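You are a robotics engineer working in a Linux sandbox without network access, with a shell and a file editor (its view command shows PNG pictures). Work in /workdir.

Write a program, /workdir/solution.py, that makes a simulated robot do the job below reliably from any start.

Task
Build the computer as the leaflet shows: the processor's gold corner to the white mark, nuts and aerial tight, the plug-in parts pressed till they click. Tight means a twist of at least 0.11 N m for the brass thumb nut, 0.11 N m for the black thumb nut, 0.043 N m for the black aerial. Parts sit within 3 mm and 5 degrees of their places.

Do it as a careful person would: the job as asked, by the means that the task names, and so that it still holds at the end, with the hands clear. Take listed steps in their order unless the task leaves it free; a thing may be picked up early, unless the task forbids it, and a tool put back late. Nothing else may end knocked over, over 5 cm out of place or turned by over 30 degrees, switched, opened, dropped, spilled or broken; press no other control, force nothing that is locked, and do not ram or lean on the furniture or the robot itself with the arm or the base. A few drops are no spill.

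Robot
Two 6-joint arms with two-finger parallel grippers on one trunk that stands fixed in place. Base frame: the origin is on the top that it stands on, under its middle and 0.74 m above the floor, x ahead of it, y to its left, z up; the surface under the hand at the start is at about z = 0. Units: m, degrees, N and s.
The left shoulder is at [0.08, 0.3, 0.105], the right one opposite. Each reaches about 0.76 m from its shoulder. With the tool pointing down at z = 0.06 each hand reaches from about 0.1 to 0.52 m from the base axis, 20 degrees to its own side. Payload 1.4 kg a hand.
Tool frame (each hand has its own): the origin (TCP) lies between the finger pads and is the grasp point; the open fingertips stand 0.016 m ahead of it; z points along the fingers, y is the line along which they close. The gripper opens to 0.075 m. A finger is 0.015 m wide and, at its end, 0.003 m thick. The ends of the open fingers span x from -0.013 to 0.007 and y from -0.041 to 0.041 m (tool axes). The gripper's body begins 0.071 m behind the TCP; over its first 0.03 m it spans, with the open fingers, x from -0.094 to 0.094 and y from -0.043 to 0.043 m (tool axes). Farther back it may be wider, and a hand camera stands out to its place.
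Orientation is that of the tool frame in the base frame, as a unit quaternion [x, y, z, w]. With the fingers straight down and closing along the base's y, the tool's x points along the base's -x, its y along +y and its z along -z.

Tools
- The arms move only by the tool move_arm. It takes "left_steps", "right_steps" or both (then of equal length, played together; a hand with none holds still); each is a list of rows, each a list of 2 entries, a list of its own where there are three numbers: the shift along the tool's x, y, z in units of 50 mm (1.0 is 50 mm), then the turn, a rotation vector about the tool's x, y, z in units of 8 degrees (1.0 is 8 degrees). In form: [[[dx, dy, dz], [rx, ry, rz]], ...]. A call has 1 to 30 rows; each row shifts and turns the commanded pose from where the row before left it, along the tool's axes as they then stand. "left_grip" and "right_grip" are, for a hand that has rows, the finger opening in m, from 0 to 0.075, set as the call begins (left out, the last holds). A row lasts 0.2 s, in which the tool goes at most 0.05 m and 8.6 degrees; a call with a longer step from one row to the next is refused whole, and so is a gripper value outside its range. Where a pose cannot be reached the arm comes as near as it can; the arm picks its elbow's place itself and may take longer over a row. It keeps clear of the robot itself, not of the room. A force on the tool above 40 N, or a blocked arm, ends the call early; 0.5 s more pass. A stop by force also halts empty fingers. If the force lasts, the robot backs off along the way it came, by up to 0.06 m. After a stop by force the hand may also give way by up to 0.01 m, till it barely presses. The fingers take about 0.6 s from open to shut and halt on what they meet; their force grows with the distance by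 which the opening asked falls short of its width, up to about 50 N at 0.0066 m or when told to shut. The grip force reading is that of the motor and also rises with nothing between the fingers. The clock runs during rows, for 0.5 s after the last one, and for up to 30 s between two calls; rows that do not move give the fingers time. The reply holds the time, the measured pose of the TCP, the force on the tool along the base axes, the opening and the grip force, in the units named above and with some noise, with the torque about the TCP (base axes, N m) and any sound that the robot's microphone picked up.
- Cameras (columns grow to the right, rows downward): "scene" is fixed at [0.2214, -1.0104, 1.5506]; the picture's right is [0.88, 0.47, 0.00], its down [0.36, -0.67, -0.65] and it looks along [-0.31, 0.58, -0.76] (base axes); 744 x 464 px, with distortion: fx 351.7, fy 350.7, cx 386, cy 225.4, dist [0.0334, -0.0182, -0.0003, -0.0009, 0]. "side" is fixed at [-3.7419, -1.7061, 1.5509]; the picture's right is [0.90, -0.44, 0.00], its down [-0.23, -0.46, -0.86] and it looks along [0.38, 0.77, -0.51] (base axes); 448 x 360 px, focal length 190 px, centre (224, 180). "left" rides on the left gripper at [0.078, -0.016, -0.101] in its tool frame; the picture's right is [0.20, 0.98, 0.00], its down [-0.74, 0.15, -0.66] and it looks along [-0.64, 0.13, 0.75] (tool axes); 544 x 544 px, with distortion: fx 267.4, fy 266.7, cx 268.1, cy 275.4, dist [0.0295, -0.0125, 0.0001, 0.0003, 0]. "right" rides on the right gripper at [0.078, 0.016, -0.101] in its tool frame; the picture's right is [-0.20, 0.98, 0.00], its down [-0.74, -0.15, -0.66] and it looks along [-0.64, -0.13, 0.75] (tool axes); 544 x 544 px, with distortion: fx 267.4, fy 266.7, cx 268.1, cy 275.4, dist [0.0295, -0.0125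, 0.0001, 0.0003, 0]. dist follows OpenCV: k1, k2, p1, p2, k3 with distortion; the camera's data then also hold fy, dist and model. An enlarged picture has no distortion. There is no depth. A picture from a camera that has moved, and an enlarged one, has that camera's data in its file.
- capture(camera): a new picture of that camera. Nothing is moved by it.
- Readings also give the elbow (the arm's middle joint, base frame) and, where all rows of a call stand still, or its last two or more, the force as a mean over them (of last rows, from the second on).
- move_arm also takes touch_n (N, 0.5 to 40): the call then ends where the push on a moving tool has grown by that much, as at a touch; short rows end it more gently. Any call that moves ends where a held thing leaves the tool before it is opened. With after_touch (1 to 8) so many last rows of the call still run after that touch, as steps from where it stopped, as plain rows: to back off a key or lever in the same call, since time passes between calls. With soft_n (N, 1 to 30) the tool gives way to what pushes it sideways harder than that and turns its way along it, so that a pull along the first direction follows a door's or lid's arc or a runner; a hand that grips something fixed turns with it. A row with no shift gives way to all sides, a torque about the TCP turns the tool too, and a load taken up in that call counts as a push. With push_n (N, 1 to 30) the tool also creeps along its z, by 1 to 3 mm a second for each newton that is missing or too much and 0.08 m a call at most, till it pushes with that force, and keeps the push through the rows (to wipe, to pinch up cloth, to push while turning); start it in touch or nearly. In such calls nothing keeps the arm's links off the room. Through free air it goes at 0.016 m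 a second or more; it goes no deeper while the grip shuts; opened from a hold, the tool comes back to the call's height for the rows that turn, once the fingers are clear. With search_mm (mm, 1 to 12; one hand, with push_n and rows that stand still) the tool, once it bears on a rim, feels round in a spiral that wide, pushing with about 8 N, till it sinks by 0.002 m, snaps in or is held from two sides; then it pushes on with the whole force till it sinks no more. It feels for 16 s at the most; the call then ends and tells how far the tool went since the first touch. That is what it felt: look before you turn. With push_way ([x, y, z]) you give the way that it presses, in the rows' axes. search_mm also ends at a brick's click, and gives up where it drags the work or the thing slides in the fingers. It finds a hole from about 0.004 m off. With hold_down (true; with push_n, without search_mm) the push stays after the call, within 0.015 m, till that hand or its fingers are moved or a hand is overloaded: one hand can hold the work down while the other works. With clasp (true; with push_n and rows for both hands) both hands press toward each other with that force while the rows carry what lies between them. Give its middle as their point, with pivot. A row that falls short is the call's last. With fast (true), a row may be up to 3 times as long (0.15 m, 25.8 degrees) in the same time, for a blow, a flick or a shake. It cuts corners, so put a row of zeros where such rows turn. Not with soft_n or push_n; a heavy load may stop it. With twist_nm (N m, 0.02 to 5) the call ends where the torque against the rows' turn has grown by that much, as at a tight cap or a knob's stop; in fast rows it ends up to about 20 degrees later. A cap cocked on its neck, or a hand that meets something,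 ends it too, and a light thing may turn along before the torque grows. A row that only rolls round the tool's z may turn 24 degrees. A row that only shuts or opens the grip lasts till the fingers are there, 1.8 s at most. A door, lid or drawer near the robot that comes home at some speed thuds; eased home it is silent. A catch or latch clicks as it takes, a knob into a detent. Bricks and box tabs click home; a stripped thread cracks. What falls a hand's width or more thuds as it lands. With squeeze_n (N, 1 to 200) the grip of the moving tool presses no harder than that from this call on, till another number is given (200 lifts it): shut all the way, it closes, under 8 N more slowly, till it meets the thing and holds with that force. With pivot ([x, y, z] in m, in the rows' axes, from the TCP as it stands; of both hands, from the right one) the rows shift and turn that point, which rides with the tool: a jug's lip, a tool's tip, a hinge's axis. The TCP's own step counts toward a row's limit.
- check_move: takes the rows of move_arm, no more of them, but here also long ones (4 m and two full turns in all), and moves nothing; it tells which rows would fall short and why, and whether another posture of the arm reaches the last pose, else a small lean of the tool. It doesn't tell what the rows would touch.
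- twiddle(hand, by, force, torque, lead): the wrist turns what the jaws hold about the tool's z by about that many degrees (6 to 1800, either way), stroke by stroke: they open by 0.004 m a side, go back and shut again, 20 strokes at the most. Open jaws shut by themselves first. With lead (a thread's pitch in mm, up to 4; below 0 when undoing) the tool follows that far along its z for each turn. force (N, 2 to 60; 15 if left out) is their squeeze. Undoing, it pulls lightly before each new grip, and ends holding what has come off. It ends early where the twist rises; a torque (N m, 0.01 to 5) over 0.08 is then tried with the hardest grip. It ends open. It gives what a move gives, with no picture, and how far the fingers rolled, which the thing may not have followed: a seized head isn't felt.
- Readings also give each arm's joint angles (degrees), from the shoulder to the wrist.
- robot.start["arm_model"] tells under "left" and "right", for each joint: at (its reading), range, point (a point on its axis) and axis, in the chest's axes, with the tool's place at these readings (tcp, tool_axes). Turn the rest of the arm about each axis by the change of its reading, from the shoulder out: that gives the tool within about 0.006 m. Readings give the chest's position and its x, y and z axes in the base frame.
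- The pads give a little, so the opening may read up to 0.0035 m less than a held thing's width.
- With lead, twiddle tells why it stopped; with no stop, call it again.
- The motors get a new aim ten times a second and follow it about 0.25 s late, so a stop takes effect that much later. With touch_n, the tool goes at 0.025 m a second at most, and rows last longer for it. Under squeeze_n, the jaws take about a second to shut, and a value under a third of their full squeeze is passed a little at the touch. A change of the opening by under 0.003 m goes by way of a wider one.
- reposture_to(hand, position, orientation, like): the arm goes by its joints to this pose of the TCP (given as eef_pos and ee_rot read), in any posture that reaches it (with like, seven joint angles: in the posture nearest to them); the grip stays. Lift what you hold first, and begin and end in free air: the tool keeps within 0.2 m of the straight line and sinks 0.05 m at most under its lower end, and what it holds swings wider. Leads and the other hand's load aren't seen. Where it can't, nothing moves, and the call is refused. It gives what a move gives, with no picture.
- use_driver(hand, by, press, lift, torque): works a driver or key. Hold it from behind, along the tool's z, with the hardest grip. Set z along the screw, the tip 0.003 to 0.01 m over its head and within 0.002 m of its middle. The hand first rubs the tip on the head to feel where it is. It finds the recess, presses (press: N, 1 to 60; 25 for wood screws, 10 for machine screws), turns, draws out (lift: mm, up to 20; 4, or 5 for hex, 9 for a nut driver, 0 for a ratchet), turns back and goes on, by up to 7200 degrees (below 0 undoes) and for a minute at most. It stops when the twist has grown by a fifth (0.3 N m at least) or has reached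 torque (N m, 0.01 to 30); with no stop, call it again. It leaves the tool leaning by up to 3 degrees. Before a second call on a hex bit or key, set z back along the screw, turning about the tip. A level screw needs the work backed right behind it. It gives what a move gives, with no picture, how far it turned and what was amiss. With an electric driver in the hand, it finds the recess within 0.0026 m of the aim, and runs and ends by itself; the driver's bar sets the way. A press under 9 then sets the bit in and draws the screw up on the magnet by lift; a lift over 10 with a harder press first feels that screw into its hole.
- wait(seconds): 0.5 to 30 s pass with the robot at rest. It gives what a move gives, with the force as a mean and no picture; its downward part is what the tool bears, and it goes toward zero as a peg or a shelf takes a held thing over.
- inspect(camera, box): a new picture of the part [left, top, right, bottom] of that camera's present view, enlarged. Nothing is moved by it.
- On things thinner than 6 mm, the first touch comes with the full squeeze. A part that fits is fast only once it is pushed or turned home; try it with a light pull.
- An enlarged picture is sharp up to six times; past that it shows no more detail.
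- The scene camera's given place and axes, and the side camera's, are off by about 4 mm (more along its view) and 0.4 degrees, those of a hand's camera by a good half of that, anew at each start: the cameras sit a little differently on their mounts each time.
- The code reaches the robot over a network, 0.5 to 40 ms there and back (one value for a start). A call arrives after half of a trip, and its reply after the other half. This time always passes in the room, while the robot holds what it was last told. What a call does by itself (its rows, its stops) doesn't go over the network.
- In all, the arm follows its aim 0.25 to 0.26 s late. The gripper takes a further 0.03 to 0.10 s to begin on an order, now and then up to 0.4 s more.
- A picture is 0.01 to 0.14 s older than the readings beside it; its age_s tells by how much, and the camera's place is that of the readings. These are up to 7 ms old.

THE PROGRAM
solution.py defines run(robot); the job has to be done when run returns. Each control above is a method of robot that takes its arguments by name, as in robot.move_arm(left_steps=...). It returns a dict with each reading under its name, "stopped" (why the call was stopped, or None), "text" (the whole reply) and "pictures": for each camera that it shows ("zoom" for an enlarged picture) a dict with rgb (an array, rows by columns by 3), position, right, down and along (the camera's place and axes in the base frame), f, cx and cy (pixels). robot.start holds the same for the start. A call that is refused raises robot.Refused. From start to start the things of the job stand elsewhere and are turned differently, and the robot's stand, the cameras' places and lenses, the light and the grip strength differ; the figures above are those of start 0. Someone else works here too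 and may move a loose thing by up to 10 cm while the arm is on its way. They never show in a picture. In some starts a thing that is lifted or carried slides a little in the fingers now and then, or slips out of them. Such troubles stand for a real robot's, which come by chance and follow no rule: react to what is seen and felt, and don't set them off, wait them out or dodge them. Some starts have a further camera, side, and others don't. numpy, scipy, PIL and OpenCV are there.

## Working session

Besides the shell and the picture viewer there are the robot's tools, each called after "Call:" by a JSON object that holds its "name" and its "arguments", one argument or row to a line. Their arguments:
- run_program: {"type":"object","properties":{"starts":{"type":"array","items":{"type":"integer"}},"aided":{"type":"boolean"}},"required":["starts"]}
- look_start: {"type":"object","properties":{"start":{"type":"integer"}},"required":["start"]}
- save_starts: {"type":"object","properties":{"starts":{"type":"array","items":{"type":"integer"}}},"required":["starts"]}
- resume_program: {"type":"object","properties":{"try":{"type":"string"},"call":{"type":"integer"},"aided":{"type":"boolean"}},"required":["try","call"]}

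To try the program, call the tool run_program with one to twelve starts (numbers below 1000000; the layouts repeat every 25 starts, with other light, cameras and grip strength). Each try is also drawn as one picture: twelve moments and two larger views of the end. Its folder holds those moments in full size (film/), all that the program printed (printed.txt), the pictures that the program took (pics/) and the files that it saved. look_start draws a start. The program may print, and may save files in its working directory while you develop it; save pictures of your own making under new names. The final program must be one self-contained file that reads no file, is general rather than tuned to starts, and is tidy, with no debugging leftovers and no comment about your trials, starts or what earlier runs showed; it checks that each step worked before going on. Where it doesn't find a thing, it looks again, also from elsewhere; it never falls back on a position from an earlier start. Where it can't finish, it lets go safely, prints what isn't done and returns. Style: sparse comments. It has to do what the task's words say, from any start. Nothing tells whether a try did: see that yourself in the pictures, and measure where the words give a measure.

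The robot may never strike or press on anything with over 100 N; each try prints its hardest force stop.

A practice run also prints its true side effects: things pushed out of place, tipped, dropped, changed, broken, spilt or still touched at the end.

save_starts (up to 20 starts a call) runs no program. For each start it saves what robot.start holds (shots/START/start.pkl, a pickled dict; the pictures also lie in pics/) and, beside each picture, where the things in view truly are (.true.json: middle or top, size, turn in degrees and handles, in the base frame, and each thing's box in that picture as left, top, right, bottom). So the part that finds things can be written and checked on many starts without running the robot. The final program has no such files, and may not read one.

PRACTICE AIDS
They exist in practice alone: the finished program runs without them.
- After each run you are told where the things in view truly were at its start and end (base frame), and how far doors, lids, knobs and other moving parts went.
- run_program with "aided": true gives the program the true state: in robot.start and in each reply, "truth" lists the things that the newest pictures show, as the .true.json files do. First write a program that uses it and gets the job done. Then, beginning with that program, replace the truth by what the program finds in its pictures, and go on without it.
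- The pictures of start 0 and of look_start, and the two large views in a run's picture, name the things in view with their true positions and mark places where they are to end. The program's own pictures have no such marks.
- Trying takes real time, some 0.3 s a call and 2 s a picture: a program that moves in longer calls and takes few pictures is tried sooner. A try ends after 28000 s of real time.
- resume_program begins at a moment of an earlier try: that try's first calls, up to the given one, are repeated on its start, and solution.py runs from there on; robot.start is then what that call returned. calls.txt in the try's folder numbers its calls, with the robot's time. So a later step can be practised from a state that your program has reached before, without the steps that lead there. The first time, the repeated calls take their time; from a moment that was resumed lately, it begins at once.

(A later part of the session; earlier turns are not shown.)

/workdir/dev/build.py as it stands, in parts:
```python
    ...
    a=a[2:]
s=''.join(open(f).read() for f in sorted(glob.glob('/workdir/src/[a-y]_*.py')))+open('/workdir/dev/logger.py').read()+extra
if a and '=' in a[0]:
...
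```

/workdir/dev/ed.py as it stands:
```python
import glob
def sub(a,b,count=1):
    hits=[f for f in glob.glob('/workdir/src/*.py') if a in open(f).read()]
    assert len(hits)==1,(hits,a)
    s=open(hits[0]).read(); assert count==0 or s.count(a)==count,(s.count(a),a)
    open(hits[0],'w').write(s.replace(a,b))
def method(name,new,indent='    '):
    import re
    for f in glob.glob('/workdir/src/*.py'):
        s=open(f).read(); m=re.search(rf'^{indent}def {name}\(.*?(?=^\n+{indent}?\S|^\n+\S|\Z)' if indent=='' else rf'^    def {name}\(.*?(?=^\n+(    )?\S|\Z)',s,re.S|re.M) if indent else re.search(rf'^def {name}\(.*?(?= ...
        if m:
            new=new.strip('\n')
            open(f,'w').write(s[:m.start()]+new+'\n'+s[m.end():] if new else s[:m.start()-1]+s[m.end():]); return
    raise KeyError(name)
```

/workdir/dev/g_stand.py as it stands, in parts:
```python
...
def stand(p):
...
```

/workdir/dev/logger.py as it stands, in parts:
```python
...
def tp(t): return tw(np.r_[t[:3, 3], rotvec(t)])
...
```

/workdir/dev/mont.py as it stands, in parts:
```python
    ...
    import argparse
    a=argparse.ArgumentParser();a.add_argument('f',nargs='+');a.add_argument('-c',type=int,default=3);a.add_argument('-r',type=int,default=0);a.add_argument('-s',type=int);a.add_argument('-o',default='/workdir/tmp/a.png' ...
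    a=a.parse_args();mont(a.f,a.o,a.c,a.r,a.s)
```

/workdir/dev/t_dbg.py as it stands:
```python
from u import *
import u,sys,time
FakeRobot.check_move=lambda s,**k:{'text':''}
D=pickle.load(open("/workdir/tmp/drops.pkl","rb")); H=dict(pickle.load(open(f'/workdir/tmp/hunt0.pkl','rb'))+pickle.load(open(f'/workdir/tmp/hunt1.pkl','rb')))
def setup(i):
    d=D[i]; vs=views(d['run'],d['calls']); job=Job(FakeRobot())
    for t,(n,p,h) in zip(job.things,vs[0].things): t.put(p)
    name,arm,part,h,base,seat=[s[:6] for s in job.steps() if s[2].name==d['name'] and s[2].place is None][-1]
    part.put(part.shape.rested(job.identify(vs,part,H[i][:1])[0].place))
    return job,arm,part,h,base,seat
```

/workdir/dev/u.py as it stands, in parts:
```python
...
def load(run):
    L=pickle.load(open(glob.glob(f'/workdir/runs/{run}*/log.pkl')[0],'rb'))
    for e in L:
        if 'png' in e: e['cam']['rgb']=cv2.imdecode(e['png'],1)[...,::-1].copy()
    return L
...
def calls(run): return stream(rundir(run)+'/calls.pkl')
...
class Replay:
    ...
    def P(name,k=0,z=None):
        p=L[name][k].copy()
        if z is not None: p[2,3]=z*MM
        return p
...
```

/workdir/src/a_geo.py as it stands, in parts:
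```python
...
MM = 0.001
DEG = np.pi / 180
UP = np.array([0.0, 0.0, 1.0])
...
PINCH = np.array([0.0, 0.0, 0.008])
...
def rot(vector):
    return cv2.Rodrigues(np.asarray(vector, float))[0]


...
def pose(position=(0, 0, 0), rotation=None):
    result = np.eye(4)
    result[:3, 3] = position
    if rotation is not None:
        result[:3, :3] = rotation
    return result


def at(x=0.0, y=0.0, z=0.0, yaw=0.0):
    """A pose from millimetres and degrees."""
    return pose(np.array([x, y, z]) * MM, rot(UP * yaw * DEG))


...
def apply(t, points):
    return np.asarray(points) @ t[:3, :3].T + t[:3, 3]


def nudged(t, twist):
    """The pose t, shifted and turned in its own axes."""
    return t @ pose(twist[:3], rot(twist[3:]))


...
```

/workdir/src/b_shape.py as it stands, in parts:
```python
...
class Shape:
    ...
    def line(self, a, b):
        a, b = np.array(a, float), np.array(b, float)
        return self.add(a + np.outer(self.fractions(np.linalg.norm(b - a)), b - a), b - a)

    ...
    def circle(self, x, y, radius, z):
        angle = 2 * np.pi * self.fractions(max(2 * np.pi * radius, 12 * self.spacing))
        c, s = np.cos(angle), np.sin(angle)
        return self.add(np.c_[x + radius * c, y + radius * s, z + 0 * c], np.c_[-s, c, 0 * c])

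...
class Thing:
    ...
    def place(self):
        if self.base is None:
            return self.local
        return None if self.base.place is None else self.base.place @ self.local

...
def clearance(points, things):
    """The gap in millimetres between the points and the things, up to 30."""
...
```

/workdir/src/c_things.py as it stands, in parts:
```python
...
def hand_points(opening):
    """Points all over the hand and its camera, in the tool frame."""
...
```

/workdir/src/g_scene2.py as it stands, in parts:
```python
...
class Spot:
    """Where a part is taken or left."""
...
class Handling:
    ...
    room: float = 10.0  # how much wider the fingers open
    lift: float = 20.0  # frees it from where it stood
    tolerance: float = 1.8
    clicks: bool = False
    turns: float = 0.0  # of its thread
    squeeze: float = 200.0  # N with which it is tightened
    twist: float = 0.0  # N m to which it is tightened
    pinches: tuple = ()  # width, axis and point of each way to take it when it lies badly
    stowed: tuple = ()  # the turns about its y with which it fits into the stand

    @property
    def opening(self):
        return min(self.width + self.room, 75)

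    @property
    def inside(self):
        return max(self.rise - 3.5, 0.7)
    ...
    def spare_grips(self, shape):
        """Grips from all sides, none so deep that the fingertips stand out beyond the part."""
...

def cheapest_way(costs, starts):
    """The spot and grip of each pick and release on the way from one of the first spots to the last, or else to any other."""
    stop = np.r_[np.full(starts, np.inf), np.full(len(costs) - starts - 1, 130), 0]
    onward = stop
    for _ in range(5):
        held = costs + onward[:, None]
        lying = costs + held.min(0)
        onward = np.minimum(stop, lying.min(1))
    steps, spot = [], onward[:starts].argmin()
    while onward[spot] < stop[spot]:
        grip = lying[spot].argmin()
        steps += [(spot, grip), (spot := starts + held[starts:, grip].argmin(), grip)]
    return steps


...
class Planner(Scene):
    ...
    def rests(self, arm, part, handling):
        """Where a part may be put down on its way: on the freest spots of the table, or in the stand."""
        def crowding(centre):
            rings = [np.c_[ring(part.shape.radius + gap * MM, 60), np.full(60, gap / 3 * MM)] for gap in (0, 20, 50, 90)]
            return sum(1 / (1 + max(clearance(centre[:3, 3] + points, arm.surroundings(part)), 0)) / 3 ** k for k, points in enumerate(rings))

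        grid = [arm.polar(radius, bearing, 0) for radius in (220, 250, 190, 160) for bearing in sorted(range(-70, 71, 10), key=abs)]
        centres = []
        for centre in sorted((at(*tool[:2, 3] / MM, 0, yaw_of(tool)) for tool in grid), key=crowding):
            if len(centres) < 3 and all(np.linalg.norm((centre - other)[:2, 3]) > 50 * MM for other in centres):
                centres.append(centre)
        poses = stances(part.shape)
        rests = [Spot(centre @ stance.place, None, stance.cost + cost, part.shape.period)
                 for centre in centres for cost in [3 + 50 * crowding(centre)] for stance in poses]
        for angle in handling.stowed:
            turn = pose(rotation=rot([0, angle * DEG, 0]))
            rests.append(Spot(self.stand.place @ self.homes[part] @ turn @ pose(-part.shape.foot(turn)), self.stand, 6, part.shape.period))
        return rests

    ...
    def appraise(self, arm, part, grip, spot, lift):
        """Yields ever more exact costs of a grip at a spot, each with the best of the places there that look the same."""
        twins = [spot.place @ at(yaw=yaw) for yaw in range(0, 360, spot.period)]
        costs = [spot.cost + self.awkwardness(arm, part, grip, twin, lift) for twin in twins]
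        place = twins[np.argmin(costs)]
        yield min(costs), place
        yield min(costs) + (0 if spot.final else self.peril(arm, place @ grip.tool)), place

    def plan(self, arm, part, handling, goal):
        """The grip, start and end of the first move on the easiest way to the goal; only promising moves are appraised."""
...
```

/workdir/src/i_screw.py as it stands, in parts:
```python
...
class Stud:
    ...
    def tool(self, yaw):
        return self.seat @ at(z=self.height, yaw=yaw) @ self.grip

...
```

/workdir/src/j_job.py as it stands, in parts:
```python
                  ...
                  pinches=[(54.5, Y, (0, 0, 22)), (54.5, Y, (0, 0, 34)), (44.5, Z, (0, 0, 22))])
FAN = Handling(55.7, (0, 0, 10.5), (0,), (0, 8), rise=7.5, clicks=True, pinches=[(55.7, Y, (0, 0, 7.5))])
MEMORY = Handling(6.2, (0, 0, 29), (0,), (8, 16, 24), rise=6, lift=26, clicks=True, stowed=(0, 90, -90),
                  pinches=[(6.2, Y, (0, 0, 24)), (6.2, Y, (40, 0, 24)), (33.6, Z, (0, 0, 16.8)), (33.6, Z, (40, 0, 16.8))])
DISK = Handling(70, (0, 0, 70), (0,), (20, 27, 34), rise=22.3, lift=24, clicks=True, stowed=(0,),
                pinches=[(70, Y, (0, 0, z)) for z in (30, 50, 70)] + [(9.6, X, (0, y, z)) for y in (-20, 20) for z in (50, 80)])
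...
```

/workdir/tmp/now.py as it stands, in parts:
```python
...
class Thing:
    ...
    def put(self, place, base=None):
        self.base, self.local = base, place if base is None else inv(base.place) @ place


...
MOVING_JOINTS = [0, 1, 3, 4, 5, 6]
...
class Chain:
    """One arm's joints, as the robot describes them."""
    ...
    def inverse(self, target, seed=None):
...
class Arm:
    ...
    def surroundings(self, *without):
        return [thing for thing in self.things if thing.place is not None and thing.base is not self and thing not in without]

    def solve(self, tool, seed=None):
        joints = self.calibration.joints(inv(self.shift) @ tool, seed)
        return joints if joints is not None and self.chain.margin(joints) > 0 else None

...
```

```bash
cd /workdir; cat dev/logger.py; ./py <<'E'
from t_dbg import *
job,arm,part,h,base,seat=setup(0)
print(tp(part.place) if 'tp' in globals() else part.place.round(3))
grips=h.grips()+h.spare_grips(part.shape)
rests=job.rests(arm,part,h)
starts=[Spot(part.place@at(yaw=y)) for y in (0,180)]
def c(g,s): return next(job.appraise(arm,part,g,s,h.lift+6))[0]
print(len(grips),len(rests))
for g in grips:
    cs=[c(g,s) for s in starts+rests[-3:]+[Spot(base.place@seat,period=180,final=True)]]
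    if np.isfinite(cs).sum()>=1: print(g.width,(apply(g.tool,PINCH)/MM).round(),g.tool[:3,2].round(2),np.round(cs))
E
```

```text
import pickle as _pickle, time as _time, traceback as _tb, base64 as _b64
_LOGF = [None]; _CALL = [0]; _LAST = [None]; _TIME = [0]
def note(*a):
    if _LOGF[0] is None: _LOGF[0] = open('log.txt', 'a')
    print(f'[{_CALL[0]}]', *['(' + ' '.join(f'{y:g}' for y in np.round(x, 2) + 0.0) + ')' if isinstance(x, np.ndarray) else round(float(x), 2) if isinstance(x, (float, np.floating)) else x for x in a], file=_LOGF[0], flush=True)
def keep(tag, **k):
    with open('keep.pkl', 'ab') as f: _pickle.dump(dict(tag=tag, call=_CALL[0], **k), f)
def tw(t): return np.r_[t[:3] / MM, t[3:] / DEG].round(2)
def tp(t): return tw(np.r_[t[:3, 3], rotvec(t)])
def _things(arm): return [(t.name, t.place, t.base is arm) for t in arm.things]
def _flush():
    if _LAST[0]:
        call, v = _LAST[0]; keep('after', view=call, camera=v.camera, things=_things(v.arm)); _LAST[0] = None
class _Proxy:
    def __init__(s, robot):
        s._r = robot; s.start = robot.start; s.Refused = robot.Refused; s._f = open('calls.pkl', 'wb'); s._put('start', {}, robot.start)
    def _put(s, name, kw, o):
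        o = dict(o); s.last = o
        if 'pictures' in o: o['pictures'] = {k: {a: b for a, b in v.items() if a != 'rgb'} for k, v in o['pictures'].items()}
        _pickle.dump((_CALL[0], name, kw, o), s._f); s._f.flush()
    def __getattr__(s, name):
        def call(**kw):
            _flush(); _CALL[0] += 1
            try: o = getattr(s._r, name)(**kw)
            except s.Refused as e:
                note('REFUSED', name, str(e)); s._put(name, kw, {'refused': str(e)}); raise
            s._put(name, kw, o); _TIME[0] = o.get('t', _TIME[0])
            extra = [l for l in o['text'].split('\n') if l and not l.startswith(('t:', 'left_', 'right_', 'chest', 'left joints', 'right joints', 'stops so far', 'stopped in'))]
            if name not in ('capture', 'inspect', 'check_move') and (extra or o.get('stopped')): note('>>', name, o.get('t'), o.get('stopped'), ' | '.join(extra))
            return o
        return call
_look = Arm.look
def _look2(self, *a, **k):
    v = _look(self, *a, **k)
    keep('view', side=self.side, camera=v.camera, mount=self.mount, opening=self.opening, joints=self.joints, shift=self.shift, things=_things(self))
    _LAST[0] = _CALL[0], v
    return v
Arm.look = _look2
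def truth(job, part, tag=''):
    c = [t for t in job.left.robot.last.get('truth') or [] if all(w in t['name'] for w in part.name.split())]
    if c:
        t = min(c, key=lambda t: np.linalg.norm(t['centre'][:2] - part.place[:2, 3]))
        note('TRUE', tag, np.array(t['centre']) / MM, 'yaw', t['yaw'], 'tilt', t.get('tilt'), np.array(t['foot_top_z']) / MM, {k: v for k, v in t.items() if k not in ('name', 'centre', 'yaw', 'tilt', 'foot_top_z', 'box', 'size')} or '')
_steps = Job.steps
def _steps2(job):
    out = _steps(job)
    only = _ONLY.get(round(float(job.left.robot.start['pictures']['scene']['position'][0]), 4), _ONLY.get(None)) if isinstance(_ONLY, dict) else _ONLY
    for n in only or []:
        if n.startswith('x_'): globals()[n](job)
    only = [n for n in only or [] if not n.startswith('x_')]
    return [m for n in only for m in out if n.replace('_', ' ') in m[0]] if only else out
Job.steps = _steps2
_run = run
def run(robot):
    t0 = _time.process_time(); p = _Proxy(robot)
    try: _run(p)
    except Exception: note(_tb.format_exc()); print(_tb.format_exc()[-200:])
    note('===== end', _TIME[0]); _flush()
[404.45 -82.13  23.61  89.53   0.89   3.03]
210 111
6.2 [ 0.  0. 29.] [ 0.14  0.   -0.99] [inf inf  8. inf inf  1.]
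6.2 [ 0.  0. 29.] [ 0.28  0.   -0.96] [inf inf  9. inf inf  1.]
6.2 [ 0.  0. 29.] [ 0.41  0.   -0.91] [inf inf 10. inf inf  1.]
6.2 [ 0.  0. 24.] [ 0.  0. -1.] [inf inf 10. inf inf inf]
6.2 [ 0.  0. 24.] [ 0.26  0.   -0.97] [inf inf 10. inf inf  1.]
6.2 [ 0.  0. 24.] [ 0.5   0.   -0.87] [inf inf 11. inf inf  1.]
6.2 [ 0.  0. 24.] [ 0.67  0.   -0.74] [inf inf 11. inf inf  2.]
6.2 [ 0.  0. 24.] [ 0.74  0.   -0.67] [inf inf 11. inf inf  2.]
6.2 [ 0.  0. 24.] [ 1.  0. -0.] [inf inf inf  8. inf inf]
6.2 [ 0.  0. 24.] [0.97 0.   0.26] [inf inf inf  7. inf inf]
6.2 [ 0.  0. 24.] [0.87 0.   0.5 ] [inf inf inf  7. inf inf]
6.2 [-0.  0. 24.] [0.74 0.   0.67] [inf inf inf  7. inf inf]
6.2 [-0.  0. 24.] [0.67 0.   0.74] [inf inf inf  8. inf inf]
6.2 [ 0.  0. 24.] [-1.  0.  0.] [inf inf inf inf  7. inf]
6.2 [ 0.  0. 24.] [-0.97  0.   -0.26] [inf inf inf inf  7. inf]
6.2 [ 0.  0. 24.] [-0.87  0.   -0.5 ] [inf inf inf inf  7. inf]
6.2 [ 0.  0. 24.] [-0.74  0.   -0.67] [inf inf inf inf  7. inf]
6.2 [ 0.  0. 24.] [-0.67  0.   -0.74] [inf inf inf inf  8. inf]
6.2 [ 0.  0. 24.] [ 0.  0. -1.] [inf inf 10. inf inf inf]
6.2 [ 0.  0. 24.] [-0.26  0.   -0.97] [inf inf 10. inf inf  1.]
6.2 [ 0.  0. 24.] [-0.5   0.   -0.87] [inf inf 11. inf inf  1.]
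6.2 [ 0.  0. 24.] [-0.67  0.   -0.74] [inf inf 11. inf inf  2.]
6.2 [ 0.  0. 24.] [-0.74  0.   -0.67] [inf inf 11. inf inf  2.]
6.2 [ 0.  0. 24.] [-1.  0. -0.] [inf inf inf  8. inf inf]
6.2 [ 0.  0. 24.] [-0.97  0.    0.26] [inf inf inf  7. inf inf]
6.2 [ 0.  0. 24.] [-0.87  0.    0.5 ] [inf inf inf  7. inf inf]
6.2 [ 0. -0. 24.] [-0.74  0.    0.67] [inf inf inf  7. inf inf]
6.2 [ 0. -0. 24.] [-0.67  0.    0.74] [inf inf inf  8. inf inf]
6.2 [ 0.  0. 24.] [ 1. -0.  0.] [inf inf inf inf  7. inf]
6.2 [ 0.  0. 24.] [ 0.97 -0.   -0.26] [inf inf inf inf  7. inf]
6.2 [ 0.  0. 24.] [ 0.87 -0.   -0.5 ] [inf inf inf inf  7. inf]
6.2 [ 0.  0. 24.] [ 0.74 -0.   -0.67] [inf inf inf inf  7. inf]
6.2 [ 0.  0. 24.] [ 0.67 -0.   -0.74] [inf inf inf inf  8. inf]
6.2 [40.  0. 24.] [ 0.  0. -1.] [inf inf 11. inf inf inf]
6.2 [40.  0. 24.] [ 0.26  0.   -0.97] [inf inf 10. inf inf  2.]
6.2 [40.  0. 24.] [ 0.5   0.   -0.87] [inf inf 11. inf inf  2.]
6.2 [40.  0. 24.] [ 0.67  0.   -0.74] [inf inf 11. inf inf  2.]
6.2 [40.  0. 24.] [ 0.74  0.   -0.67] [inf inf 11. inf inf  2.]
6.2 [40.  0. 24.] [-0.97  0.   -0.26] [inf inf inf inf  7. inf]
6.2 [40.  0. 24.] [-0.87  0.   -0.5 ] [inf inf inf inf  7. inf]
6.2 [40.  0. 24.] [-0.74  0.   -0.67] [inf inf inf inf  7.  3.]
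6.2 [40.  0. 24.] [-0.67  0.   -0.74] [inf inf inf inf  8.  3.]
6.2 [40.  0. 24.] [-0.5   0.   -0.87] [inf inf inf inf inf  3.]
6.2 [40.  0. 24.] [ 0.  0. -1.] [inf inf 10. inf inf  1.]
6.2 [40.  0. 24.] [-0.26  0.   -0.97] [inf inf 10. inf inf  1.]
6.2 [40.  0. 24.] [-0.5   0.   -0.87] [inf inf 11. inf inf  1.]
6.2 [40.  0. 24.] [-0.67  0.   -0.74] [inf inf 11. inf inf  2.]
6.2 [40.  0. 24.] [-0.74  0.   -0.67] [inf inf 11. inf inf  2.]
6.2 [40.  0. 24.] [-0.97  0.    0.26] [inf inf inf  7. inf inf]
6.2 [40.  0. 24.] [-0.87  0.    0.5 ] [inf inf inf  7. inf inf]
6.2 [40. -0. 24.] [-0.74  0.    0.67] [inf inf inf  7. inf inf]
6.2 [40. -0. 24.] [-0.67  0.    0.74] [inf inf inf  8. inf inf]
6.2 [40.  0. 24.] [ 0.67 -0.   -0.74] [inf inf inf inf 11. inf]
6.2 [40.  0. 24.] [ 0.26 -0.   -0.97] [inf inf 19. inf inf inf]
33.6 [-7. -7. 17.] [ 0.67  0.74 -0.  ] [inf inf inf 82. inf inf]
33.6 [-8. -7. 17.] [ 0.74  0.67 -0.  ] [inf inf inf 82. inf inf]
33.6 [ 0.  0. 17.] [ 0.87  0.5  -0.  ] [inf inf inf 81. 20. inf]
33.6 [ 0.  0. 17.] [ 0.97  0.26 -0.  ] [inf inf inf  9.  7. inf]
33.6 [ 0.  0. 17.] [ 1.  0. -0.] [inf inf inf  7.  7. inf]
33.6 [ 0.  0. 17.] [ 0.97 -0.26  0.  ] [inf inf inf  7.  7. inf]
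33.6 [ 0.  0. 17.] [ 0.87 -0.5   0.  ] [inf inf inf inf  8. inf]
33.6 [-7.  6. 17.] [ 0.74 -0.67  0.  ] [inf inf inf inf 55. inf]
33.6 [-6.  7. 17.] [ 0.67 -0.74  0.  ] [inf inf inf inf 79. inf]
33.6 [ 7.  7. 17.] [-0.67 -0.74  0.  ] [inf inf inf 82. inf inf]
33.6 [ 8.  7. 17.] [-0.74 -0.67  0.  ] [inf inf inf 82. inf inf]
33.6 [ 0.  0. 17.] [-0.87 -0.5   0.  ] [inf inf inf 81. 20. inf]
33.6 [ 0.  0. 17.] [-0.97 -0.26  0.  ] [inf inf inf  9.  7. inf]
33.6 [ 0.  0. 17.] [-1. -0.  0.] [inf inf inf  7.  7. inf]
33.6 [ 0.  0. 17.] [-0.97  0.26 -0.  ] [inf inf inf  7.  7. inf]
33.6 [ 0.  0. 17.] [-0.87  0.5  -0.  ] [inf inf inf inf  8. inf]
33.6 [ 7. -6. 17.] [-0.74  0.67 -0.  ] [inf inf inf inf 55. inf]
33.6 [ 6. -7. 17.] [-0.67  0.74 -0.  ] [inf inf inf inf 79. inf]
33.6 [ 0. -4. 17.] [ 0.  1. -0.] [inf  2. inf inf inf inf]
33.6 [ 2. -6. 17.] [-0.26  0.97 -0.  ] [inf  2. inf inf inf inf]
33.6 [ 4. -7. 17.] [-0.5   0.87  0.  ] [inf  3. inf inf inf inf]
33.6 [ 7. -7. 17.] [-0.67  0.74  0.  ] [inf  3. inf inf 82. inf]
33.6 [ 8. -7. 17.] [-0.74  0.67  0.  ] [inf  4. inf inf 82. inf]
33.6 [ 0.  0. 17.] [-0.87  0.5   0.  ] [inf inf inf 20. 81. inf]
33.6 [ 0.  0. 17.] [-0.97  0.26  0.  ] [inf inf inf  7.  9. inf]
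33.6 [ 0.  0. 17.] [-1.  0.  0.] [inf inf inf  7.  7. inf]
33.6 [ 0.  0. 17.] [-0.97 -0.26  0.  ] [inf inf inf  7.  7. inf]
33.6 [ 0.  0. 17.] [-0.87 -0.5   0.  ] [inf inf inf  8. inf inf]
33.6 [ 7.  6. 17.] [-0.74 -0.67  0.  ] [inf inf inf 55. inf inf]
33.6 [ 6.  7. 17.] [-0.67 -0.74  0.  ] [inf inf inf 79. inf inf]
33.6 [ 0.  4. 17.] [-0. -1.  0.] [ 2. inf inf inf inf inf]
33.6 [-2.  6. 17.] [ 0.26 -0.97  0.  ] [ 2. inf inf inf inf inf]
33.6 [-4.  7. 17.] [ 0.5  -0.87 -0.  ] [ 3. inf inf inf inf inf]
33.6 [-7.  7. 17.] [ 0.67 -0.74 -0.  ] [ 3. inf inf inf 82. inf]
33.6 [-8.  7. 17.] [ 0.74 -0.67 -0.  ] [ 4. inf inf inf 82. inf]
33.6 [ 0.  0. 17.] [ 0.87 -0.5  -0.  ] [inf inf inf 20. 81. inf]
33.6 [ 0.  0. 17.] [ 0.97 -0.26 -0.  ] [inf inf inf  7.  9. inf]
33.6 [ 0.  0. 17.] [ 1. -0. -0.] [inf inf inf  7.  7. inf]
33.6 [ 0.  0. 17.] [ 0.97  0.26 -0.  ] [inf inf inf  7.  7. inf]
33.6 [ 0.  0. 17.] [ 0.87  0.5  -0.  ] [inf inf inf  8. inf inf]
33.6 [-7. -6. 17.] [ 0.74  0.67 -0.  ] [inf inf inf 55. inf inf]
33.6 [-6. -7. 17.] [ 0.67  0.74 -0.  ] [inf inf inf 79. inf inf]
33.6 [33. -7. 17.] [ 0.67  0.74 -0.  ] [inf inf inf 92. inf inf]
33.6 [32. -7. 17.] [ 0.74  0.67 -0.  ] [inf inf inf 91. inf inf]
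33.6 [40.  0. 17.] [ 0.87  0.5  -0.  ] [inf inf inf 81. 14. inf]
33.6 [40.  0. 17.] [ 0.97  0.26 -0.  ] [inf inf inf 80. 18. inf]
33.6 [33.  6. 17.] [ 0.74 -0.67  0.  ] [inf inf inf inf 77. inf]
33.6 [34.  7. 17.] [ 0.67 -0.74  0.  ] [inf inf inf inf 77. inf]
33.6 [40.  0. 17.] [-0.87 -0.5   0.  ] [inf inf inf  9. inf inf]
33.6 [40.  0. 17.] [-0.97 -0.26  0.  ] [inf inf inf  8. inf inf]
33.6 [40.  0. 17.] [-1. -0.  0.] [inf inf inf 13. inf inf]
33.6 [40.  0. 17.] [-0.97  0.26 -0.  ] [inf inf inf inf 11. inf]
33.6 [40.  0. 17.] [-0.87  0.5  -0.  ] [inf inf inf inf 12. inf]
33.6 [40. -4. 17.] [ 0.  1. -0.] [inf  5. inf inf inf inf]
33.6 [42. -6. 17.] [-0.26  0.97 -0.  ] [inf  5. inf inf inf inf]
33.6 [44. -7. 17.] [-0.5   0.87  0.  ] [inf  5. inf inf inf inf]
33.6 [47. -7. 17.] [-0.67  0.74  0.  ] [inf  6. inf inf inf inf]
33.6 [48. -7. 17.] [-0.74  0.67  0.  ] [inf  6. inf inf inf inf]
33.6 [40.  0. 17.] [-0.87  0.5   0.  ] [inf inf inf inf  9. inf]
33.6 [40.  0. 17.] [-0.97  0.26  0.  ] [inf inf inf inf  8. inf]
33.6 [40.  0. 17.] [-1.  0.  0.] [inf inf inf inf 13. inf]
33.6 [40.  0. 17.] [-0.97 -0.26  0.  ] [inf inf inf 11. inf inf]
33.6 [40.  0. 17.] [-0.87 -0.5   0.  ] [inf inf inf 12. inf inf]
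33.6 [40.  4. 17.] [-0. -1.  0.] [ 4. inf inf inf inf inf]
33.6 [38.  6. 17.] [ 0.26 -0.97  0.  ] [ 2. inf inf inf inf inf]
33.6 [36.  7. 17.] [ 0.5  -0.87 -0.  ] [ 3. inf inf inf inf inf]
33.6 [33.  7. 17.] [ 0.67 -0.74 -0.  ] [ 3. inf inf inf 92. inf]
33.6 [32.  7. 17.] [ 0.74 -0.67 -0.  ] [ 7. inf inf inf 91. inf]
33.6 [40.  0. 17.] [ 0.87 -0.5  -0.  ] [inf inf inf 14. 81. inf]
33.6 [40.  0. 17.] [ 0.97 -0.26 -0.  ] [inf inf inf 18. 80. inf]
33.6 [33. -6. 17.] [ 0.74  0.67 -0.  ] [inf inf inf 77. inf inf]
33.6 [34. -7. 17.] [ 0.67  0.74 -0.  ] [inf inf inf 77. inf inf]
```

```bash
cd /workdir; cat > /tmp/e.py <<'E'
import sys; sys.path.insert(0,'/workdir/dev')
from ed import *
method('cheapest_way','''def cheapest_way(costs, starts):
    """The spot and grip of each pick and release on the way from one of the first spots to the last."""
    onward = stop = np.r_[np.full(len(costs) - 1, np.inf), 0]
    for _ in range(5):
        held = costs + onward[:, None]
        lying = costs + held.min(0)
        onward = np.minimum(stop, lying.min(1))
    steps, spot = [], onward[:starts].argmin()
    while onward[spot] < stop[spot]:
        grip = lying[spot].argmin()
        steps += [(spot, grip), (spot := starts + held[starts:, grip].argmin(), grip)]
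    return steps
''',indent='')
sub("    stowed: tuple = ()  # the turns about its y with which it fits into the stand","    stowed: tuple = ()  # the shifts along its x and turns about its y with which it fits into the stand")
sub('''        for angle in handling.stowed:
            turn = pose(rotation=rot([0, angle * DEG, 0]))
''','''        for shift, angle in handling.stowed:
            turn = at(shift) @ pose(rotation=rot([0, angle * DEG, 0]))
''')
sub("clicks=True, stowed=(0, 90, -90),\n","clicks=True,\n                  stowed=[(0, 0), *itertools.product((-45, 0, 45), (-90, 90))],\n")
sub("(33.6, Z, (40, 0, 16.8))","(33.6, Z, (50, 0, 16.8))")
E
python /tmp/e.py; sed -i 's/stowed=(0,)/stowed=[(0, 0)]/' src/j_job.py; cd dev; (python t_plan.py 0 0 14 > /tmp/p0.txt 2>&1 &  python t_plan.py 1 19 45 55 39 29 35 53 > /tmp/p1.txt 2>&1; wait); cat /tmp/p0.txt /tmp/p1.txt
```

```text
0 memory  90 [184/3 n992] Y w33.6 t43>48  [23/3 n48] x w6.2 t48>42 well [3/2 n8] Z w6.2 t8 6 s
14 network 128 NONE 1 s
19 memory  89 [185/1 n892] y w33.6 t11>0  [172/2 n444] y w33.6 t42>48 well [156/1 n188] X w6.2 t42>48  [1/0 n9] Z w6.2 t8 10 s
29 black n 23 [45/44 n553] Z w21 t10 2 s
35 brass n 90 [76/45 n888] X w21 t3>0  [18/2 n10] X w21 t48>42  [3/1 n25] Z w21 t26 3 s
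39 network 90 [90/2 n441] X w62 t3>48  [68/2 n224] y w14.5 t48>42 well [2/2 n7] Z w9.7 t10 6 s
45 memory  103 [187/4 n472] Y w33.6 t20>15  [172/2 n503] y w33.6 t42>48 well [155/1 n188] X w6.2 t42>48  [1/0 n9] Z w6.2 t8 7 s
53 boot st 90 [100/70 n637] x w17.5 t18>15  [18/2 n201] x w17.5 t42>48 well [3/1 n9] Z w17 t36 5 s
55 memory  90 [187/3 n684] Y w33.6 t16>15  [172/2 n491] Y w33.6 t48>42 well [156/1 n199] X w6.2 t42>48  [1/0 n9] Z w6.2 t8 8 s
```

```bash
cd /workdir; ./py <<'E'
from t_dbg import *
N=[]; u.note=lambda *a:N.append(a)
for i in (19,55):
    job,arm,part,h,base,seat=setup(i)
    print('stand',tp(job.stand.place),[ (t.name, (t.place[:3,3]/MM).round()) for t in job.memory+job.disks if t.place is not None])
    for _ in range(4):
        grip,start,end=job.plan(arm,part,h,base.place@seat)
        print(N[-1][2])
        for pl in (start,end.place):
            tool=pl@grip.tool; hand=apply(tool,hand_points(grip.opening*MM)); hand=np.vstack([hand,hand+UP*0.03])
            print('   ',tp(tool),(arm.solve(tool)/DEG).round(),[(t.name,round(clearance(hand,[t]))) for t in arm.surroundings(part) if clearance(hand,[t])<10])
        if end.final: break
        part.put(end.place,end.base)
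E
```

```text
stand [ 438.88 -323.21   -0.11    0.01    0.     -9.78] [('memory stick', array([ 434., -126.,   22.])), ('memory stick', array([ 444., -294.,    8.])), ('disk', array([ 456., -365.,    8.])), ('disk', array([ 497., -372.,    8.]))]
[ 1.   6.2  7.4  8.5  7.4 77.3 76.   0.9]
    [ 482.67 -114.77   44.46    8.87  168.96    1.46] [22. 45. 59. 66. 93. 28.] []
    [ 177.54 -496.52   15.8   -76.07  163.14   -0.  ] [-48.  -6. 135.  51.  91. -98.] []
[ 1.7  8.5  7.4 77.3 76.   0.9]
    [ 185.19 -487.41   16.5   139.16   64.89  -53.42] [-36.  -3. 136.  52. 132.  96.] []
    [ 403.51 -263.57  136.3  -108.31  -91.24  -48.23] [-20.  20.  99.  73.  43.  76.] []
[ 1.4 77.3 76.   0.9]
    [ 393.38 -248.41   80.36   11.78  137.59   -4.5 ] [ 14.  -9. 130.  21. 105.  18.] []
    [ 139.55 -533.79   29.35  160.22  -14.02   71.33] [-109.    7.  142.   40.   44.   77.] []
[0.5 0.9]
    [ 144.31 -534.63   36.92   14.99  171.37   -1.05] [-66.  -1. 124.  52.  84. -56.] []
    [353.68  25.62  56.86   0.41 171.89   0.67] [46. 41. 63. 70. 95. 46.] []
stand [ 409.31 -278.19    0.03   -0.02    0.     12.11] [('memory stick', array([ 395., -214.,    8.])), ('memory stick', array([387., -77.,  23.])), ('disk', array([ 482., -301.,    8.]))]
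[ 2.9  7.   7.4  8.2  7.4 77.3 76.1  0.8]
    [433.63 -90.73  37.53  -5.43 163.61   2.38] [29. 32. 83. 50. 95. 24.] [('frame', 2)]
    [  99.8  -526.78   17.08 -176.5    15.44   23.24] [-79.  -3. 130.  58. 105. 112.] []
[ 1.7  8.2  7.4 77.3 76.1  0.8]
    [ 131.65 -532.4    15.87   11.51  131.59   -5.13] [-95.  -6. 140.  40.  43. -83.] []
    [ 356.39 -245.97   88.48  114.73  -92.72   44.05] [ 36.  23. 103.  75. 127. -60.] []
[ 1.4 77.3 76.1  0.8]
    [ 346.75 -260.89  120.47  -14.57  137.36    5.57] [  6. -24. 131.  32.  86.  -4.] []
    [ 100.16 -526.84   29.35  160.22  -14.02   71.33] [-119.   12.  137.   50.   46.   64.] []
[0.5 0.8]
    [ 144.31 -534.63   36.92   14.99  171.37   -1.05] [-66.  -1. 124.  52.  84. -56.] []
    [352.17   0.4   56.19  -0.52 171.78   0.4 ] [44. 36. 72. 67. 95. 43.] []
```

```bash
cd /workdir; grep -l "slipped" runs/0{0,1}*/log.txt runs/02[0-3]*/log.txt 2>/dev/null | while read f; do echo $f; grep -n -B4 "slipped" $f | cut -c1-220 | head -6; done
```

```text
runs/020_start33/log.txt
241-[321] shut 54.9 (0.39 -0.72 -0.17 -0.24 -0.28 -0.2)
242-[322]   settle 5.0 (0.15 -1.43 -0.74) (0.05 -0.04 -0.07) (0.5 -0.7 -5.1)
243-[323]   settle 20.0 (-0.08 -1.04 -0.17) (-0.12 -0.06 -0.23) (-0.6 1.5 -6.2)
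244-[325] >> move_arm 372.8 stopped in row 7 (right hand): the held thing left the tool; the commanded pose is now the measured one stopped in row 7 (right hand): the held thing left the tool; the commanded pose is now t
245:[326] RETRY the power supply slipped out of the fingers
runs/020_start38/log.txt
21-[85] shut 23.7 (-0.11 -0.3 -0.58 0.5 0.06 -0.08)
22-[86]   settle 5.0 (0.69 0.87 3.73) (-0.01 0.1 -0.07) (2.3 -0.3 -4.1)
23-[87]   settle 20.0 (-0.66 0.6 -0.29) (0.08 0.34 -0.08) (-0.1 -0.2 -4.4)
24-[89] >> move_arm 130.9 stopped in row 9 (left hand): the held thing left the tool; the commanded pose is now the measured one stopped in row 9 (left hand): the held thing left the tool; the commanded pose is now the m
25:[90] RETRY the main board slipped out of the fingers
runs/020_start6/log.txt
405-[585] shut 54.8 (-0.12 -0.43 0.69 -0.38 -0.22 -0.03)
406-[586]   settle 5.0 (-2.65 -2.25 -1.38) (-0.26 0.63 0.03) (-1.2 -0.8 -5.2)
407-[587]   settle 20.0 (-1.14 -0.27 0.7) (-0.34 0.56 0.02) (0.4 0.1 -5.2)
408-[589] >> move_arm 791.5 stopped in row 22 (right hand): the held thing left the tool; the commanded pose is now the measured one stopped in row 22 (right hand): the held thing left the tool; the commanded pose is now
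409:[590] RETRY the power supply slipped out of the fingers
runs/022_start11/log.txt
21-[85] shut 23.8 (0.02 0.25 -0.53 -0.01 -0.28 0.19)
22-[86]   settle 5.0 (-0.85 1.1 0.01) (0.32 0.24 -0.18) (1 0.4 -3.3)
23-[87]   settle 20.0 (-0.17 1.44 -0.79) (0.32 0.23 -0.18) (-0.5 -0.4 -3.6)
24-[89] >> move_arm 132.7 stopped in row 8 (left hand): the held thing left the tool; the commanded pose is now the measured one stopped in row 8 (left hand): the held thing left the tool; the commanded pose is now the m
25:[90] RETRY the main board slipped out of the fingers
runs/022_start34/log.txt
410-[575]   settle 2.0 (-0.46 -0.16 0.41) (0.06 0.19 0.18) (-0.2 0.2 1)
411-[576]   settle 0 (0.17 0.26 -0.46) (0.01 0.09 0.19) (-0.9 -0.3 -1.3)
412-[577] shut 18.7 (0.05 -0.03 0.7 0.12 0.17 0.13)
413-[578]   settle 5.0 (0.38 -0.25 -1.54) (0.08 -0.1 -0.03) (-0.5 0.1 -0.7)
414:[579] RETRY the black nut slipped out of the fingers
```

```bash
cd /workdir; dev/sm '022*'; cat dev/sm dev/lg
```

```text
022_start0 ['end', '198.2'] braA:R3
022_start2 ['end', '1701.4'] braA:m<52> braB:RF<54> farbla:<70> neabla:<101> farbla:<87> aer:<0>
022_start11 ['end', '401.6'] maiboa:Rf! braA:<62> braB:R3
022_start26 ['end', '1533.7'] braA:<54> braB:R<54> heasin:F farbla:<69> neabla:<95> farbla:<82> boo:R3Sf8
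022_start31 ['end', '1687.0'] braA:<53> braB:F<57> farbla:<84> neabla:<78> farbla:<96> netcar:mm aer:<0>
022_start34 ['end', '982.3'] braA:<54> braB:F<55> farbla:<69> neabla:R3f15!
022_start38 ['end', '1746.6'] maiboa:m3 braA:<61> braB:ffC<53> farbla:<71> neabla:<102> farbla:<88> secdis:S aer:<-1>
022_start40 ['end', '2209.4'] braA:m3<55> braB:m3F<61> farbla:<61> neabla:m3<99> farbla:<90> fan:f secmem:mm aer:<0>
022_start42 ['end', '1892.1'] braA:m3<56> braB:<55> farbla:<57> neabla:F<102> farbla:<77> powsup:R secmem:m4S aer:<0>
022_start44 ['end', '1588.5'] braA:<57> braB:<53> heasin:F farbla:<58> neabla:<109> farbla:<75> aer:<0>
022_start46 ['end', '1582.8'] braA:<54> braB:<54> farbla:<70> neabla:<106> farbla:<84> aer:<-1>
022_start48 ['end', '1572.7'] braA:<58> braB:<58> pro:R farbla:<60> neabla:<111> farbla:<77> aer:<0>
#!/usr/bin/env python
"""sm PATTERN : one line per run"""
import sys,glob,re
for d in sorted(glob.glob(f'/workdir/runs/{sys.argv[1]}'),key=lambda d:int(d.split('start')[1])):
    L=open(d+'/log.txt').read().split('\n'); steps=[]
    for l in L:
        if '=====' in l: steps.append([l.split('===== ')[1].rsplit(' ',1),[]])
        elif steps: steps[-1][1].append(l)
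    out=[]; y0={}
    for ((name,t),ls),nx in zip(steps,steps[1:]):
        s=''.join(w[:3] for w in name.replace('tightening the','T').split()[-3:] if w not in('nut','stick')) ; tx='\n'.join(ls); f=''
        for k,c in (('MISSED','m'),('RETRY','R'),('SLID','S'),('] find','f'),('] fetch','F'),('DOUBT','D'),('COLOUR','C'),('slipped','!'),('force','')):
            if k in tx and c: f+=c*tx.count(k) if tx.count(k)<3 else c+str(tx.count(k))
        if 'nut' in name or 'aerial' in name:
            ys=[(float(m[0]),float(m[1])) for m in re.findall(r'TRUE[^(]*\(\S+ \S+ (\S+)\) yaw (\S+)',tx)]
            key=name.replace('tightening the ','')
            if ys:
                if key not in y0: y0[key]=next((y for z,y in ys if z<ys[-1][0]+6),0)
                f+=f'<{(y0[key]-ys[-1][1]+30)%360-30:.0f}>'
        if f: out.append(s+':'+f)
    print(d.split('/')[-1],steps[-1][0] if steps else '',' '.join(out))
#!/bin/bash
# lg RUN [from-pattern] : log without settle lines
sed -n "/===== ${2:-}/,\$p" /workdir/runs/$1/log.txt | grep -v '  settle' | awk '{k=$1 $2; if (($2=="held"||$2=="base") && seen[k]++) next; print}' | cut -c1-${W:-220}
```

```bash
cd /workdir; sed -n '/===== boot/,$p' runs/022_start26/log.txt | cut -c1-170 | head -60
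```

```text
[1005] ===== boot stick 1421.6
[1006] choose boot stick 3.02 (0 0 42 0 -36 0) [15.7, 16.0] (-3 -16 138 23 85 -5)
[1008] >> move_arm 1423.0 None stops so far: 1, the hardest at 40 N
[1009] >> move_arm 1427.7 None stops so far: 1, the hardest at 40 N
[1011] base 0.68 0.68 (1.27 -0.41 -0.74 -0.22 0.05 -0.09)
[1011] spot boot stick 0.76 0.6 (0.28 0.55 0.02 -0.04 0.01 -0.88)
[1012] >> move_arm 1429.0 None stops so far: 1, the hardest at 40 N
[1013] >> move_arm 1429.9 None stops so far: 1, the hardest at 40 N
[1013]   settle 24.7 (-3.95 -0.66 -3.79) (0.07 1.06 -0.07) (-0.5 -1.1 1.3)
[1014] >> move_arm 1430.8 None stops so far: 1, the hardest at 40 N
[1014]   settle 20.7 (-1.64 -0.84 -1.77) (0.18 1.06 -0.03) (1.2 -0.5 0.7)
[1015] >> move_arm 1432.0 None stops so far: 1, the hardest at 40 N
[1015]   settle 11.35 (0.06 -0.02 -0.5) (0.35 0.34 -0.11) (-0.1 0.3 1.4)
[1016] >> move_arm 1433.1 None stops so far: 1, the hardest at 40 N
[1016]   settle 2.0 (0.21 0.27 -0.42) (0.36 0.23 -0.11) (0.2 -0.5 1.4)
[1017] >> move_arm 1434.0 None stops so far: 1, the hardest at 40 N
[1017]   settle 0 (-0.58 0.07 -0.54) (0.35 0.34 -0.11) (0.4 0.4 1)
[1018] >> move_arm 1435.7 None stops so far: 1, the hardest at 40 N
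[1018] shut 17.0 (0.55 0.15 0.7 0.06 0.22 0.1)
[1019] >> move_arm 1437.3 None stops so far: 1, the hardest at 40 N
[1019]   settle 4.0 (1.53 -0.16 -0.45) (0.11 -0.14 -0.08) (-0.9 -0.1 -1.4)
[1020] >> move_arm 1438.8 None stops so far: 1, the hardest at 40 N
[1020]   settle 16.0 (5.53 -0.02 2.73) (0.01 -1.23 -0.01) (1.3 -0.7 -2)
[1022] >> move_arm 1444.7 None stops so far: 1, the hardest at 40 N
[1024] base 0.93 0.92 (0.01 -0.54 1.56 -0.16 -0.07 0.16)
[1024] held 0.59 (0.24 0.03 0.34 0.03 -0.05 -0.12) 0.8 (-4.54 -0.92 6.1 -0.47 7.63 0.09)
[1024] SLID
[1024] RETRY the right arm cannot reach that far
[1026] >> move_arm 1450.8 None stops so far: 1, the hardest at 40 N
[1027] >> move_arm 1451.7 None stops so far: 1, the hardest at 40 N
[1027]   settle 20 (-5.11 -0.81 -2.86) (-0.3 0.77 -0.15) (-2.6 1 0.7)
[1028] >> move_arm 1452.6 None stops so far: 1, the hardest at 40 N
[1028]   settle 18 (-4.73 -0.33 -4.45) (-0.31 1.36 -0.14) (-1.2 1.2 0.1)
[1029] >> move_arm 1453.5 None stops so far: 1, the hardest at 40 N
[1029]   settle 16 (-1.99 -0.04 -1.83) (-0.33 0.77 -0.04) (-0.6 -1.1 0.2)
[1030] >> move_arm 1454.5 None stops so far: 1, the hardest at 40 N
[1030]   settle 11 (1.7 -0.39 1.92) (-0.4 0.41 -0.18) (0.5 -0.1 0.7)
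[1031] >> move_arm 1455.4 None stops so far: 1, the hardest at 40 N
[1031]   settle 7 (2.2 -0.14 3.82) (-0.31 0.3 -0.04) (-0.5 0.3 3.6)
[1032] >> move_arm 1456.1 None stops so far: 1, the hardest at 40 N
[1033] >> move_arm 1457.8 None stops so far: 1, the hardest at 40 N
[1034] >> move_arm 1460.0 None stops so far: 1, the hardest at 40 N
[1035] choose boot stick 2.94 (0 0 42 0 -36 0) [19.2, 16.0] (-2 -16 136 26 86 -4)
[1037] >> move_arm 1461.2 None stops so far: 1, the hardest at 40 N
[1038] >> move_arm 1463.3 None stops so far: 1, the hardest at 40 N
[1040] base 0.71 0.71 (2.59 -0.14 -1.55 -0.19 0.08 -0.05)
[1040] spot boot stick 0.41 0.25 (-0.06 1.05 0 -0.01 0.02 0.07)
[1042] >> move_arm 1466.0 None stops so far: 1, the hardest at 40 N
[1043] find parts stand 0.67 (425.23 -284.81 0.12 -0.31 -0.02 5)
[1044] choose boot stick 2.94 (0 0 42 0 -36 0) [19.2, 16.0] (-1 -15 135 26 87 -4)
[1046] >> move_arm 1470.4 None stops so far: 1, the hardest at 40 N
[1048] base 0.71 0.71 (0.11 0.87 -0.4 -0.06 0.13 -0.16)
[1048] spot boot stick 0.35 0.14 (-0.1 0.71 -0.04 -0.01 -0.02 -0.03)
[1050] >> move_arm 1473.1 None stops so far: 1, the hardest at 40 N
[1051] find parts stand 0.67 (425.08 -284.5 0.22 -0.23 -0.01 5.07)
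[1052] choose boot stick 2.94 (0 0 42 0 -36 0) [19.2, 16.0] (-1 -15 135 26 87 -4)
[1054] >> move_arm 1477.1 None stops so far: 1, the hardest at 40 N
[1056] base 0.7 0.7 (-0.02 0.43 -0.41 -0.12 0.12 -0.17)
[1056] spot boot stick 0.35 0.19 (-0.81 0.65 -0.01 -0.01 -0.02 0.06)
[1058] >> move_arm 1479.7 None stops so far: 1, the hardest at 40 N
```

```bash
cd /workdir; sed -n 1,200p dev/u.py | cut -c1-200 | grep -n "^def \|^class " ; cat > dev/t_fric.py <<'E'
from u import *
import sys
out={}
for d in sorted(glob.glob('/workdir/runs/022_start*')):
    run=d.split('/')[-1]; C=calls(run); C=list(C.values()) if isinstance(C,dict) else C
    st=C[0][3]; R=[]
    for side in ('left','right'):
        ch=Chain(st['arm_model'][side],np.array(st['chest position']))
        def meas(o):
            T=pose(o[f'{side}_eef_pos'],Rotation.from_quat(o[f'{side}_ee_rot']).as_matrix()); r=np.array(o[f'{side}_joint angles'])[MOVING_JOINTS]*DEG
            q=ch.inverse(T,r); return T,(r if q is None else q)
        T,q=meas(st); qc=q.copy()
        for n,name,kw,o in C[1:]:
            if 'refused' in o: continue
            if name=='reposture_to' and kw['hand']==side: T=pose(kw['position'],Rotation.from_quat(kw['orientation']).as_matrix()); _,q=meas(o); qc=ch.inverse(T,q)
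            if name=='move_arm' and f'{side}_steps' in kw:
                for s,r in kw[f'{side}_steps']: T=nudged(T,np.r_[np.array(s)*.05,np.array(r)*8*DEG])
                M,q2=meas(o); qc2=ch.inverse(T,q2)
                if qc2 is None: continue
                R.append((side=='right',n,len(kw[f'{side}_steps']),*qc,*q,*qc2,*q2,o[f'{side}_opening'],bool(kw.get('fast'))))
                q,qc=q2,qc2
    out[run]=np.array(R)
pickle.dump(out,open('/workdir/tmp/fric.pkl','wb'))
E
cd dev; time python t_fric.py
```

```text
2:def load(run):
7:def show(ims,out='a',cols=3,labels=None,scale=1,gamma=1):
20:def camT(c): return pose(c['position'],Rotation.from_matrix(np.array([c['right'],c['down'],c['along']]).T).as_matrix())
21:def V(e): return View(e['cam'],camT(e['cam']))
22:def draw(v,items,k=1,gamma=.8,crop=None):
29:def rectify(v,place,z,x0,x1,y0,y1,k=6,grid=10,axes='xy',gamma=.7):
40:def truth(e,name,n=0):
43:def tw(t): return np.r_[t[:3]/MM,t[3:]/DEG].round(2)
44:def tri(obs):
49:def visible(v,shape,place,others=()):
56:def bundle(make,par,groups,fixed=(),reaches=(2,1.2,.8,.5,.3,0,0),sig=2.0,arg=False,quiet=False):
96:def loadv(run):
104:def find(L,name,n=0):
110:def pairs(L,tag):
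113:def stream(path):
119:def rundir(run): return sorted(glob.glob(f'/workdir/runs/{run}'))[-1]
120:def calls(run): return stream(rundir(run)+'/calls.pkl')
121:def kept(run): return stream(rundir(run)+'/keep.pkl')
122:def loadc(run):
132:def groups_for(tag,name,S,runs=(1,4,20),n=0,off=np.eye(4),prior=(2,2,1.5,.25,.25,2)):
141:class FakeRobot:
143:def layout(n):
149:def picmap(run):
153:def views(run, only=None):
162:def tp(t): return tw(np.r_[t[:3, 3], rotvec(t)])
163:class Replay:
185:def note(*a): print(*[np.round(x, 2).tolist() if isinstance(x, (np.ndarray, float)) else x for x in a])
188:def overlay(v,names=None,k=1):
191:def peek(run,cs=None,last=6,names=None,raw=False,out='a',cols=3,scale=1,gamma=.8):
197:def track(run,side):
real	0m11.783s
user	0m11.888s
sys	0m0.080s
```

```bash
cd /workdir; ./py <<'E'
import matplotlib; matplotlib.use('Agg'); import matplotlib.pyplot as plt
F=pickle.load(open('/workdir/tmp/fric.pkl','rb'))
fig,ax=plt.subplots(3,6,figsize=(20,10))
for r,run in enumerate(['022_start26','022_start40','022_start46']):
    A=F[run]; A=A[A[:,0]==1]
    qc,q,qc2,q2=[A[:,3+6*k:9+6*k]/DEG for k in range(4)]
    for j in range(6):
        d=(q2-q)[:,j]; ax[r,j].scatter(np.sign(d)*np.log10(1+abs(d)*10),(q2-qc2)[:,j],s=4,c=A[:,-1],cmap='coolwarm'); ax[r,j].set_ylim(-2,2) if j>2 else ax[r,j].set_ylim(-1,1); ax[r,j].grid()
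plt.tight_layout(); plt.savefig('/workdir/tmp/a.png',dpi=80)
E
```

```text
Traceback (most recent call last):
  File "/workdir/dev/_tmp9007.py", line 2, in <module>
    import matplotlib; matplotlib.use('Agg'); import matplotlib.pyplot as plt
    ^^^^^^^^^^^^^^^^^
ModuleNotFoundError: No module named 'matplotlib'
```

```bash
cd /workdir; cat >> dev/u.py <<'E'
def scat(sets,cols=3,size=330):
    """sets: (x,y,(x0,x1,y0,y1),label[,colourflag])"""
    ims=[]
    for x,y,(x0,x1,y0,y1),label,*c in sets:
        im=np.full((size,size,3),255,np.uint8); P=lambda x,y:(int((x-x0)/(x1-x0)*size),int(size-(y-y0)/(y1-y0)*size))
        for k in range(9): cv2.line(im,(k*size//8,0),(k*size//8,size),(225,)*3); cv2.line(im,(0,k*size//8),(size,k*size//8),(225,)*3)
        cv2.line(im,P(x0,0),P(x1,0),(120,)*3); cv2.line(im,P(0,y0),P(0,y1),(120,)*3); cv2.rectangle(im,(0,0),(size-1,size-1),0)
        for i,(a,b) in enumerate(zip(x,y)): cv2.circle(im,P(np.clip(a,x0,x1),np.clip(b,y0,y1)),1 if len(x)>200 else 3,[(0,0,220),(220,0,0),(0,160,0),(200,140,0),(160,0,160),(0,160,160)][int(c[0][i])%6 if c else 0],-1)
        cv2.putText(im,f'{label} x{x0:g}..{x1:g} y{y0:g}..{y1:g}',(4,14),0,.42,0); ims.append(im)
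    while len(ims)%cols: ims.append(ims[0]*0)
    cv2.imwrite('/workdir/tmp/a.png',np.vstack([np.hstack(ims[i:i+cols]) for i in range(0,len(ims),cols)])[...,::-1])
E
./py <<'E'
F=pickle.load(open('/workdir/tmp/fric.pkl','rb')); S=[]
for r,run in enumerate(['022_start26','022_start40','022_start46']):
    A=F[run]; A=A[A[:,0]==1]
    qc,q,qc2,q2=[A[:,3+6*k:9+6*k]/DEG for k in range(4)]
    for j in range(6):
        d=(q2-q)[:,j]; L=2 if j>2 else 1; S.append((np.sign(d)*np.log10(1+abs(d)*10),(q2-qc2)[:,j],(-3,3,-L,L),f'j{j}',A[:,-1]))
scat(S,6,280)
E
```

```text
(no output)
```

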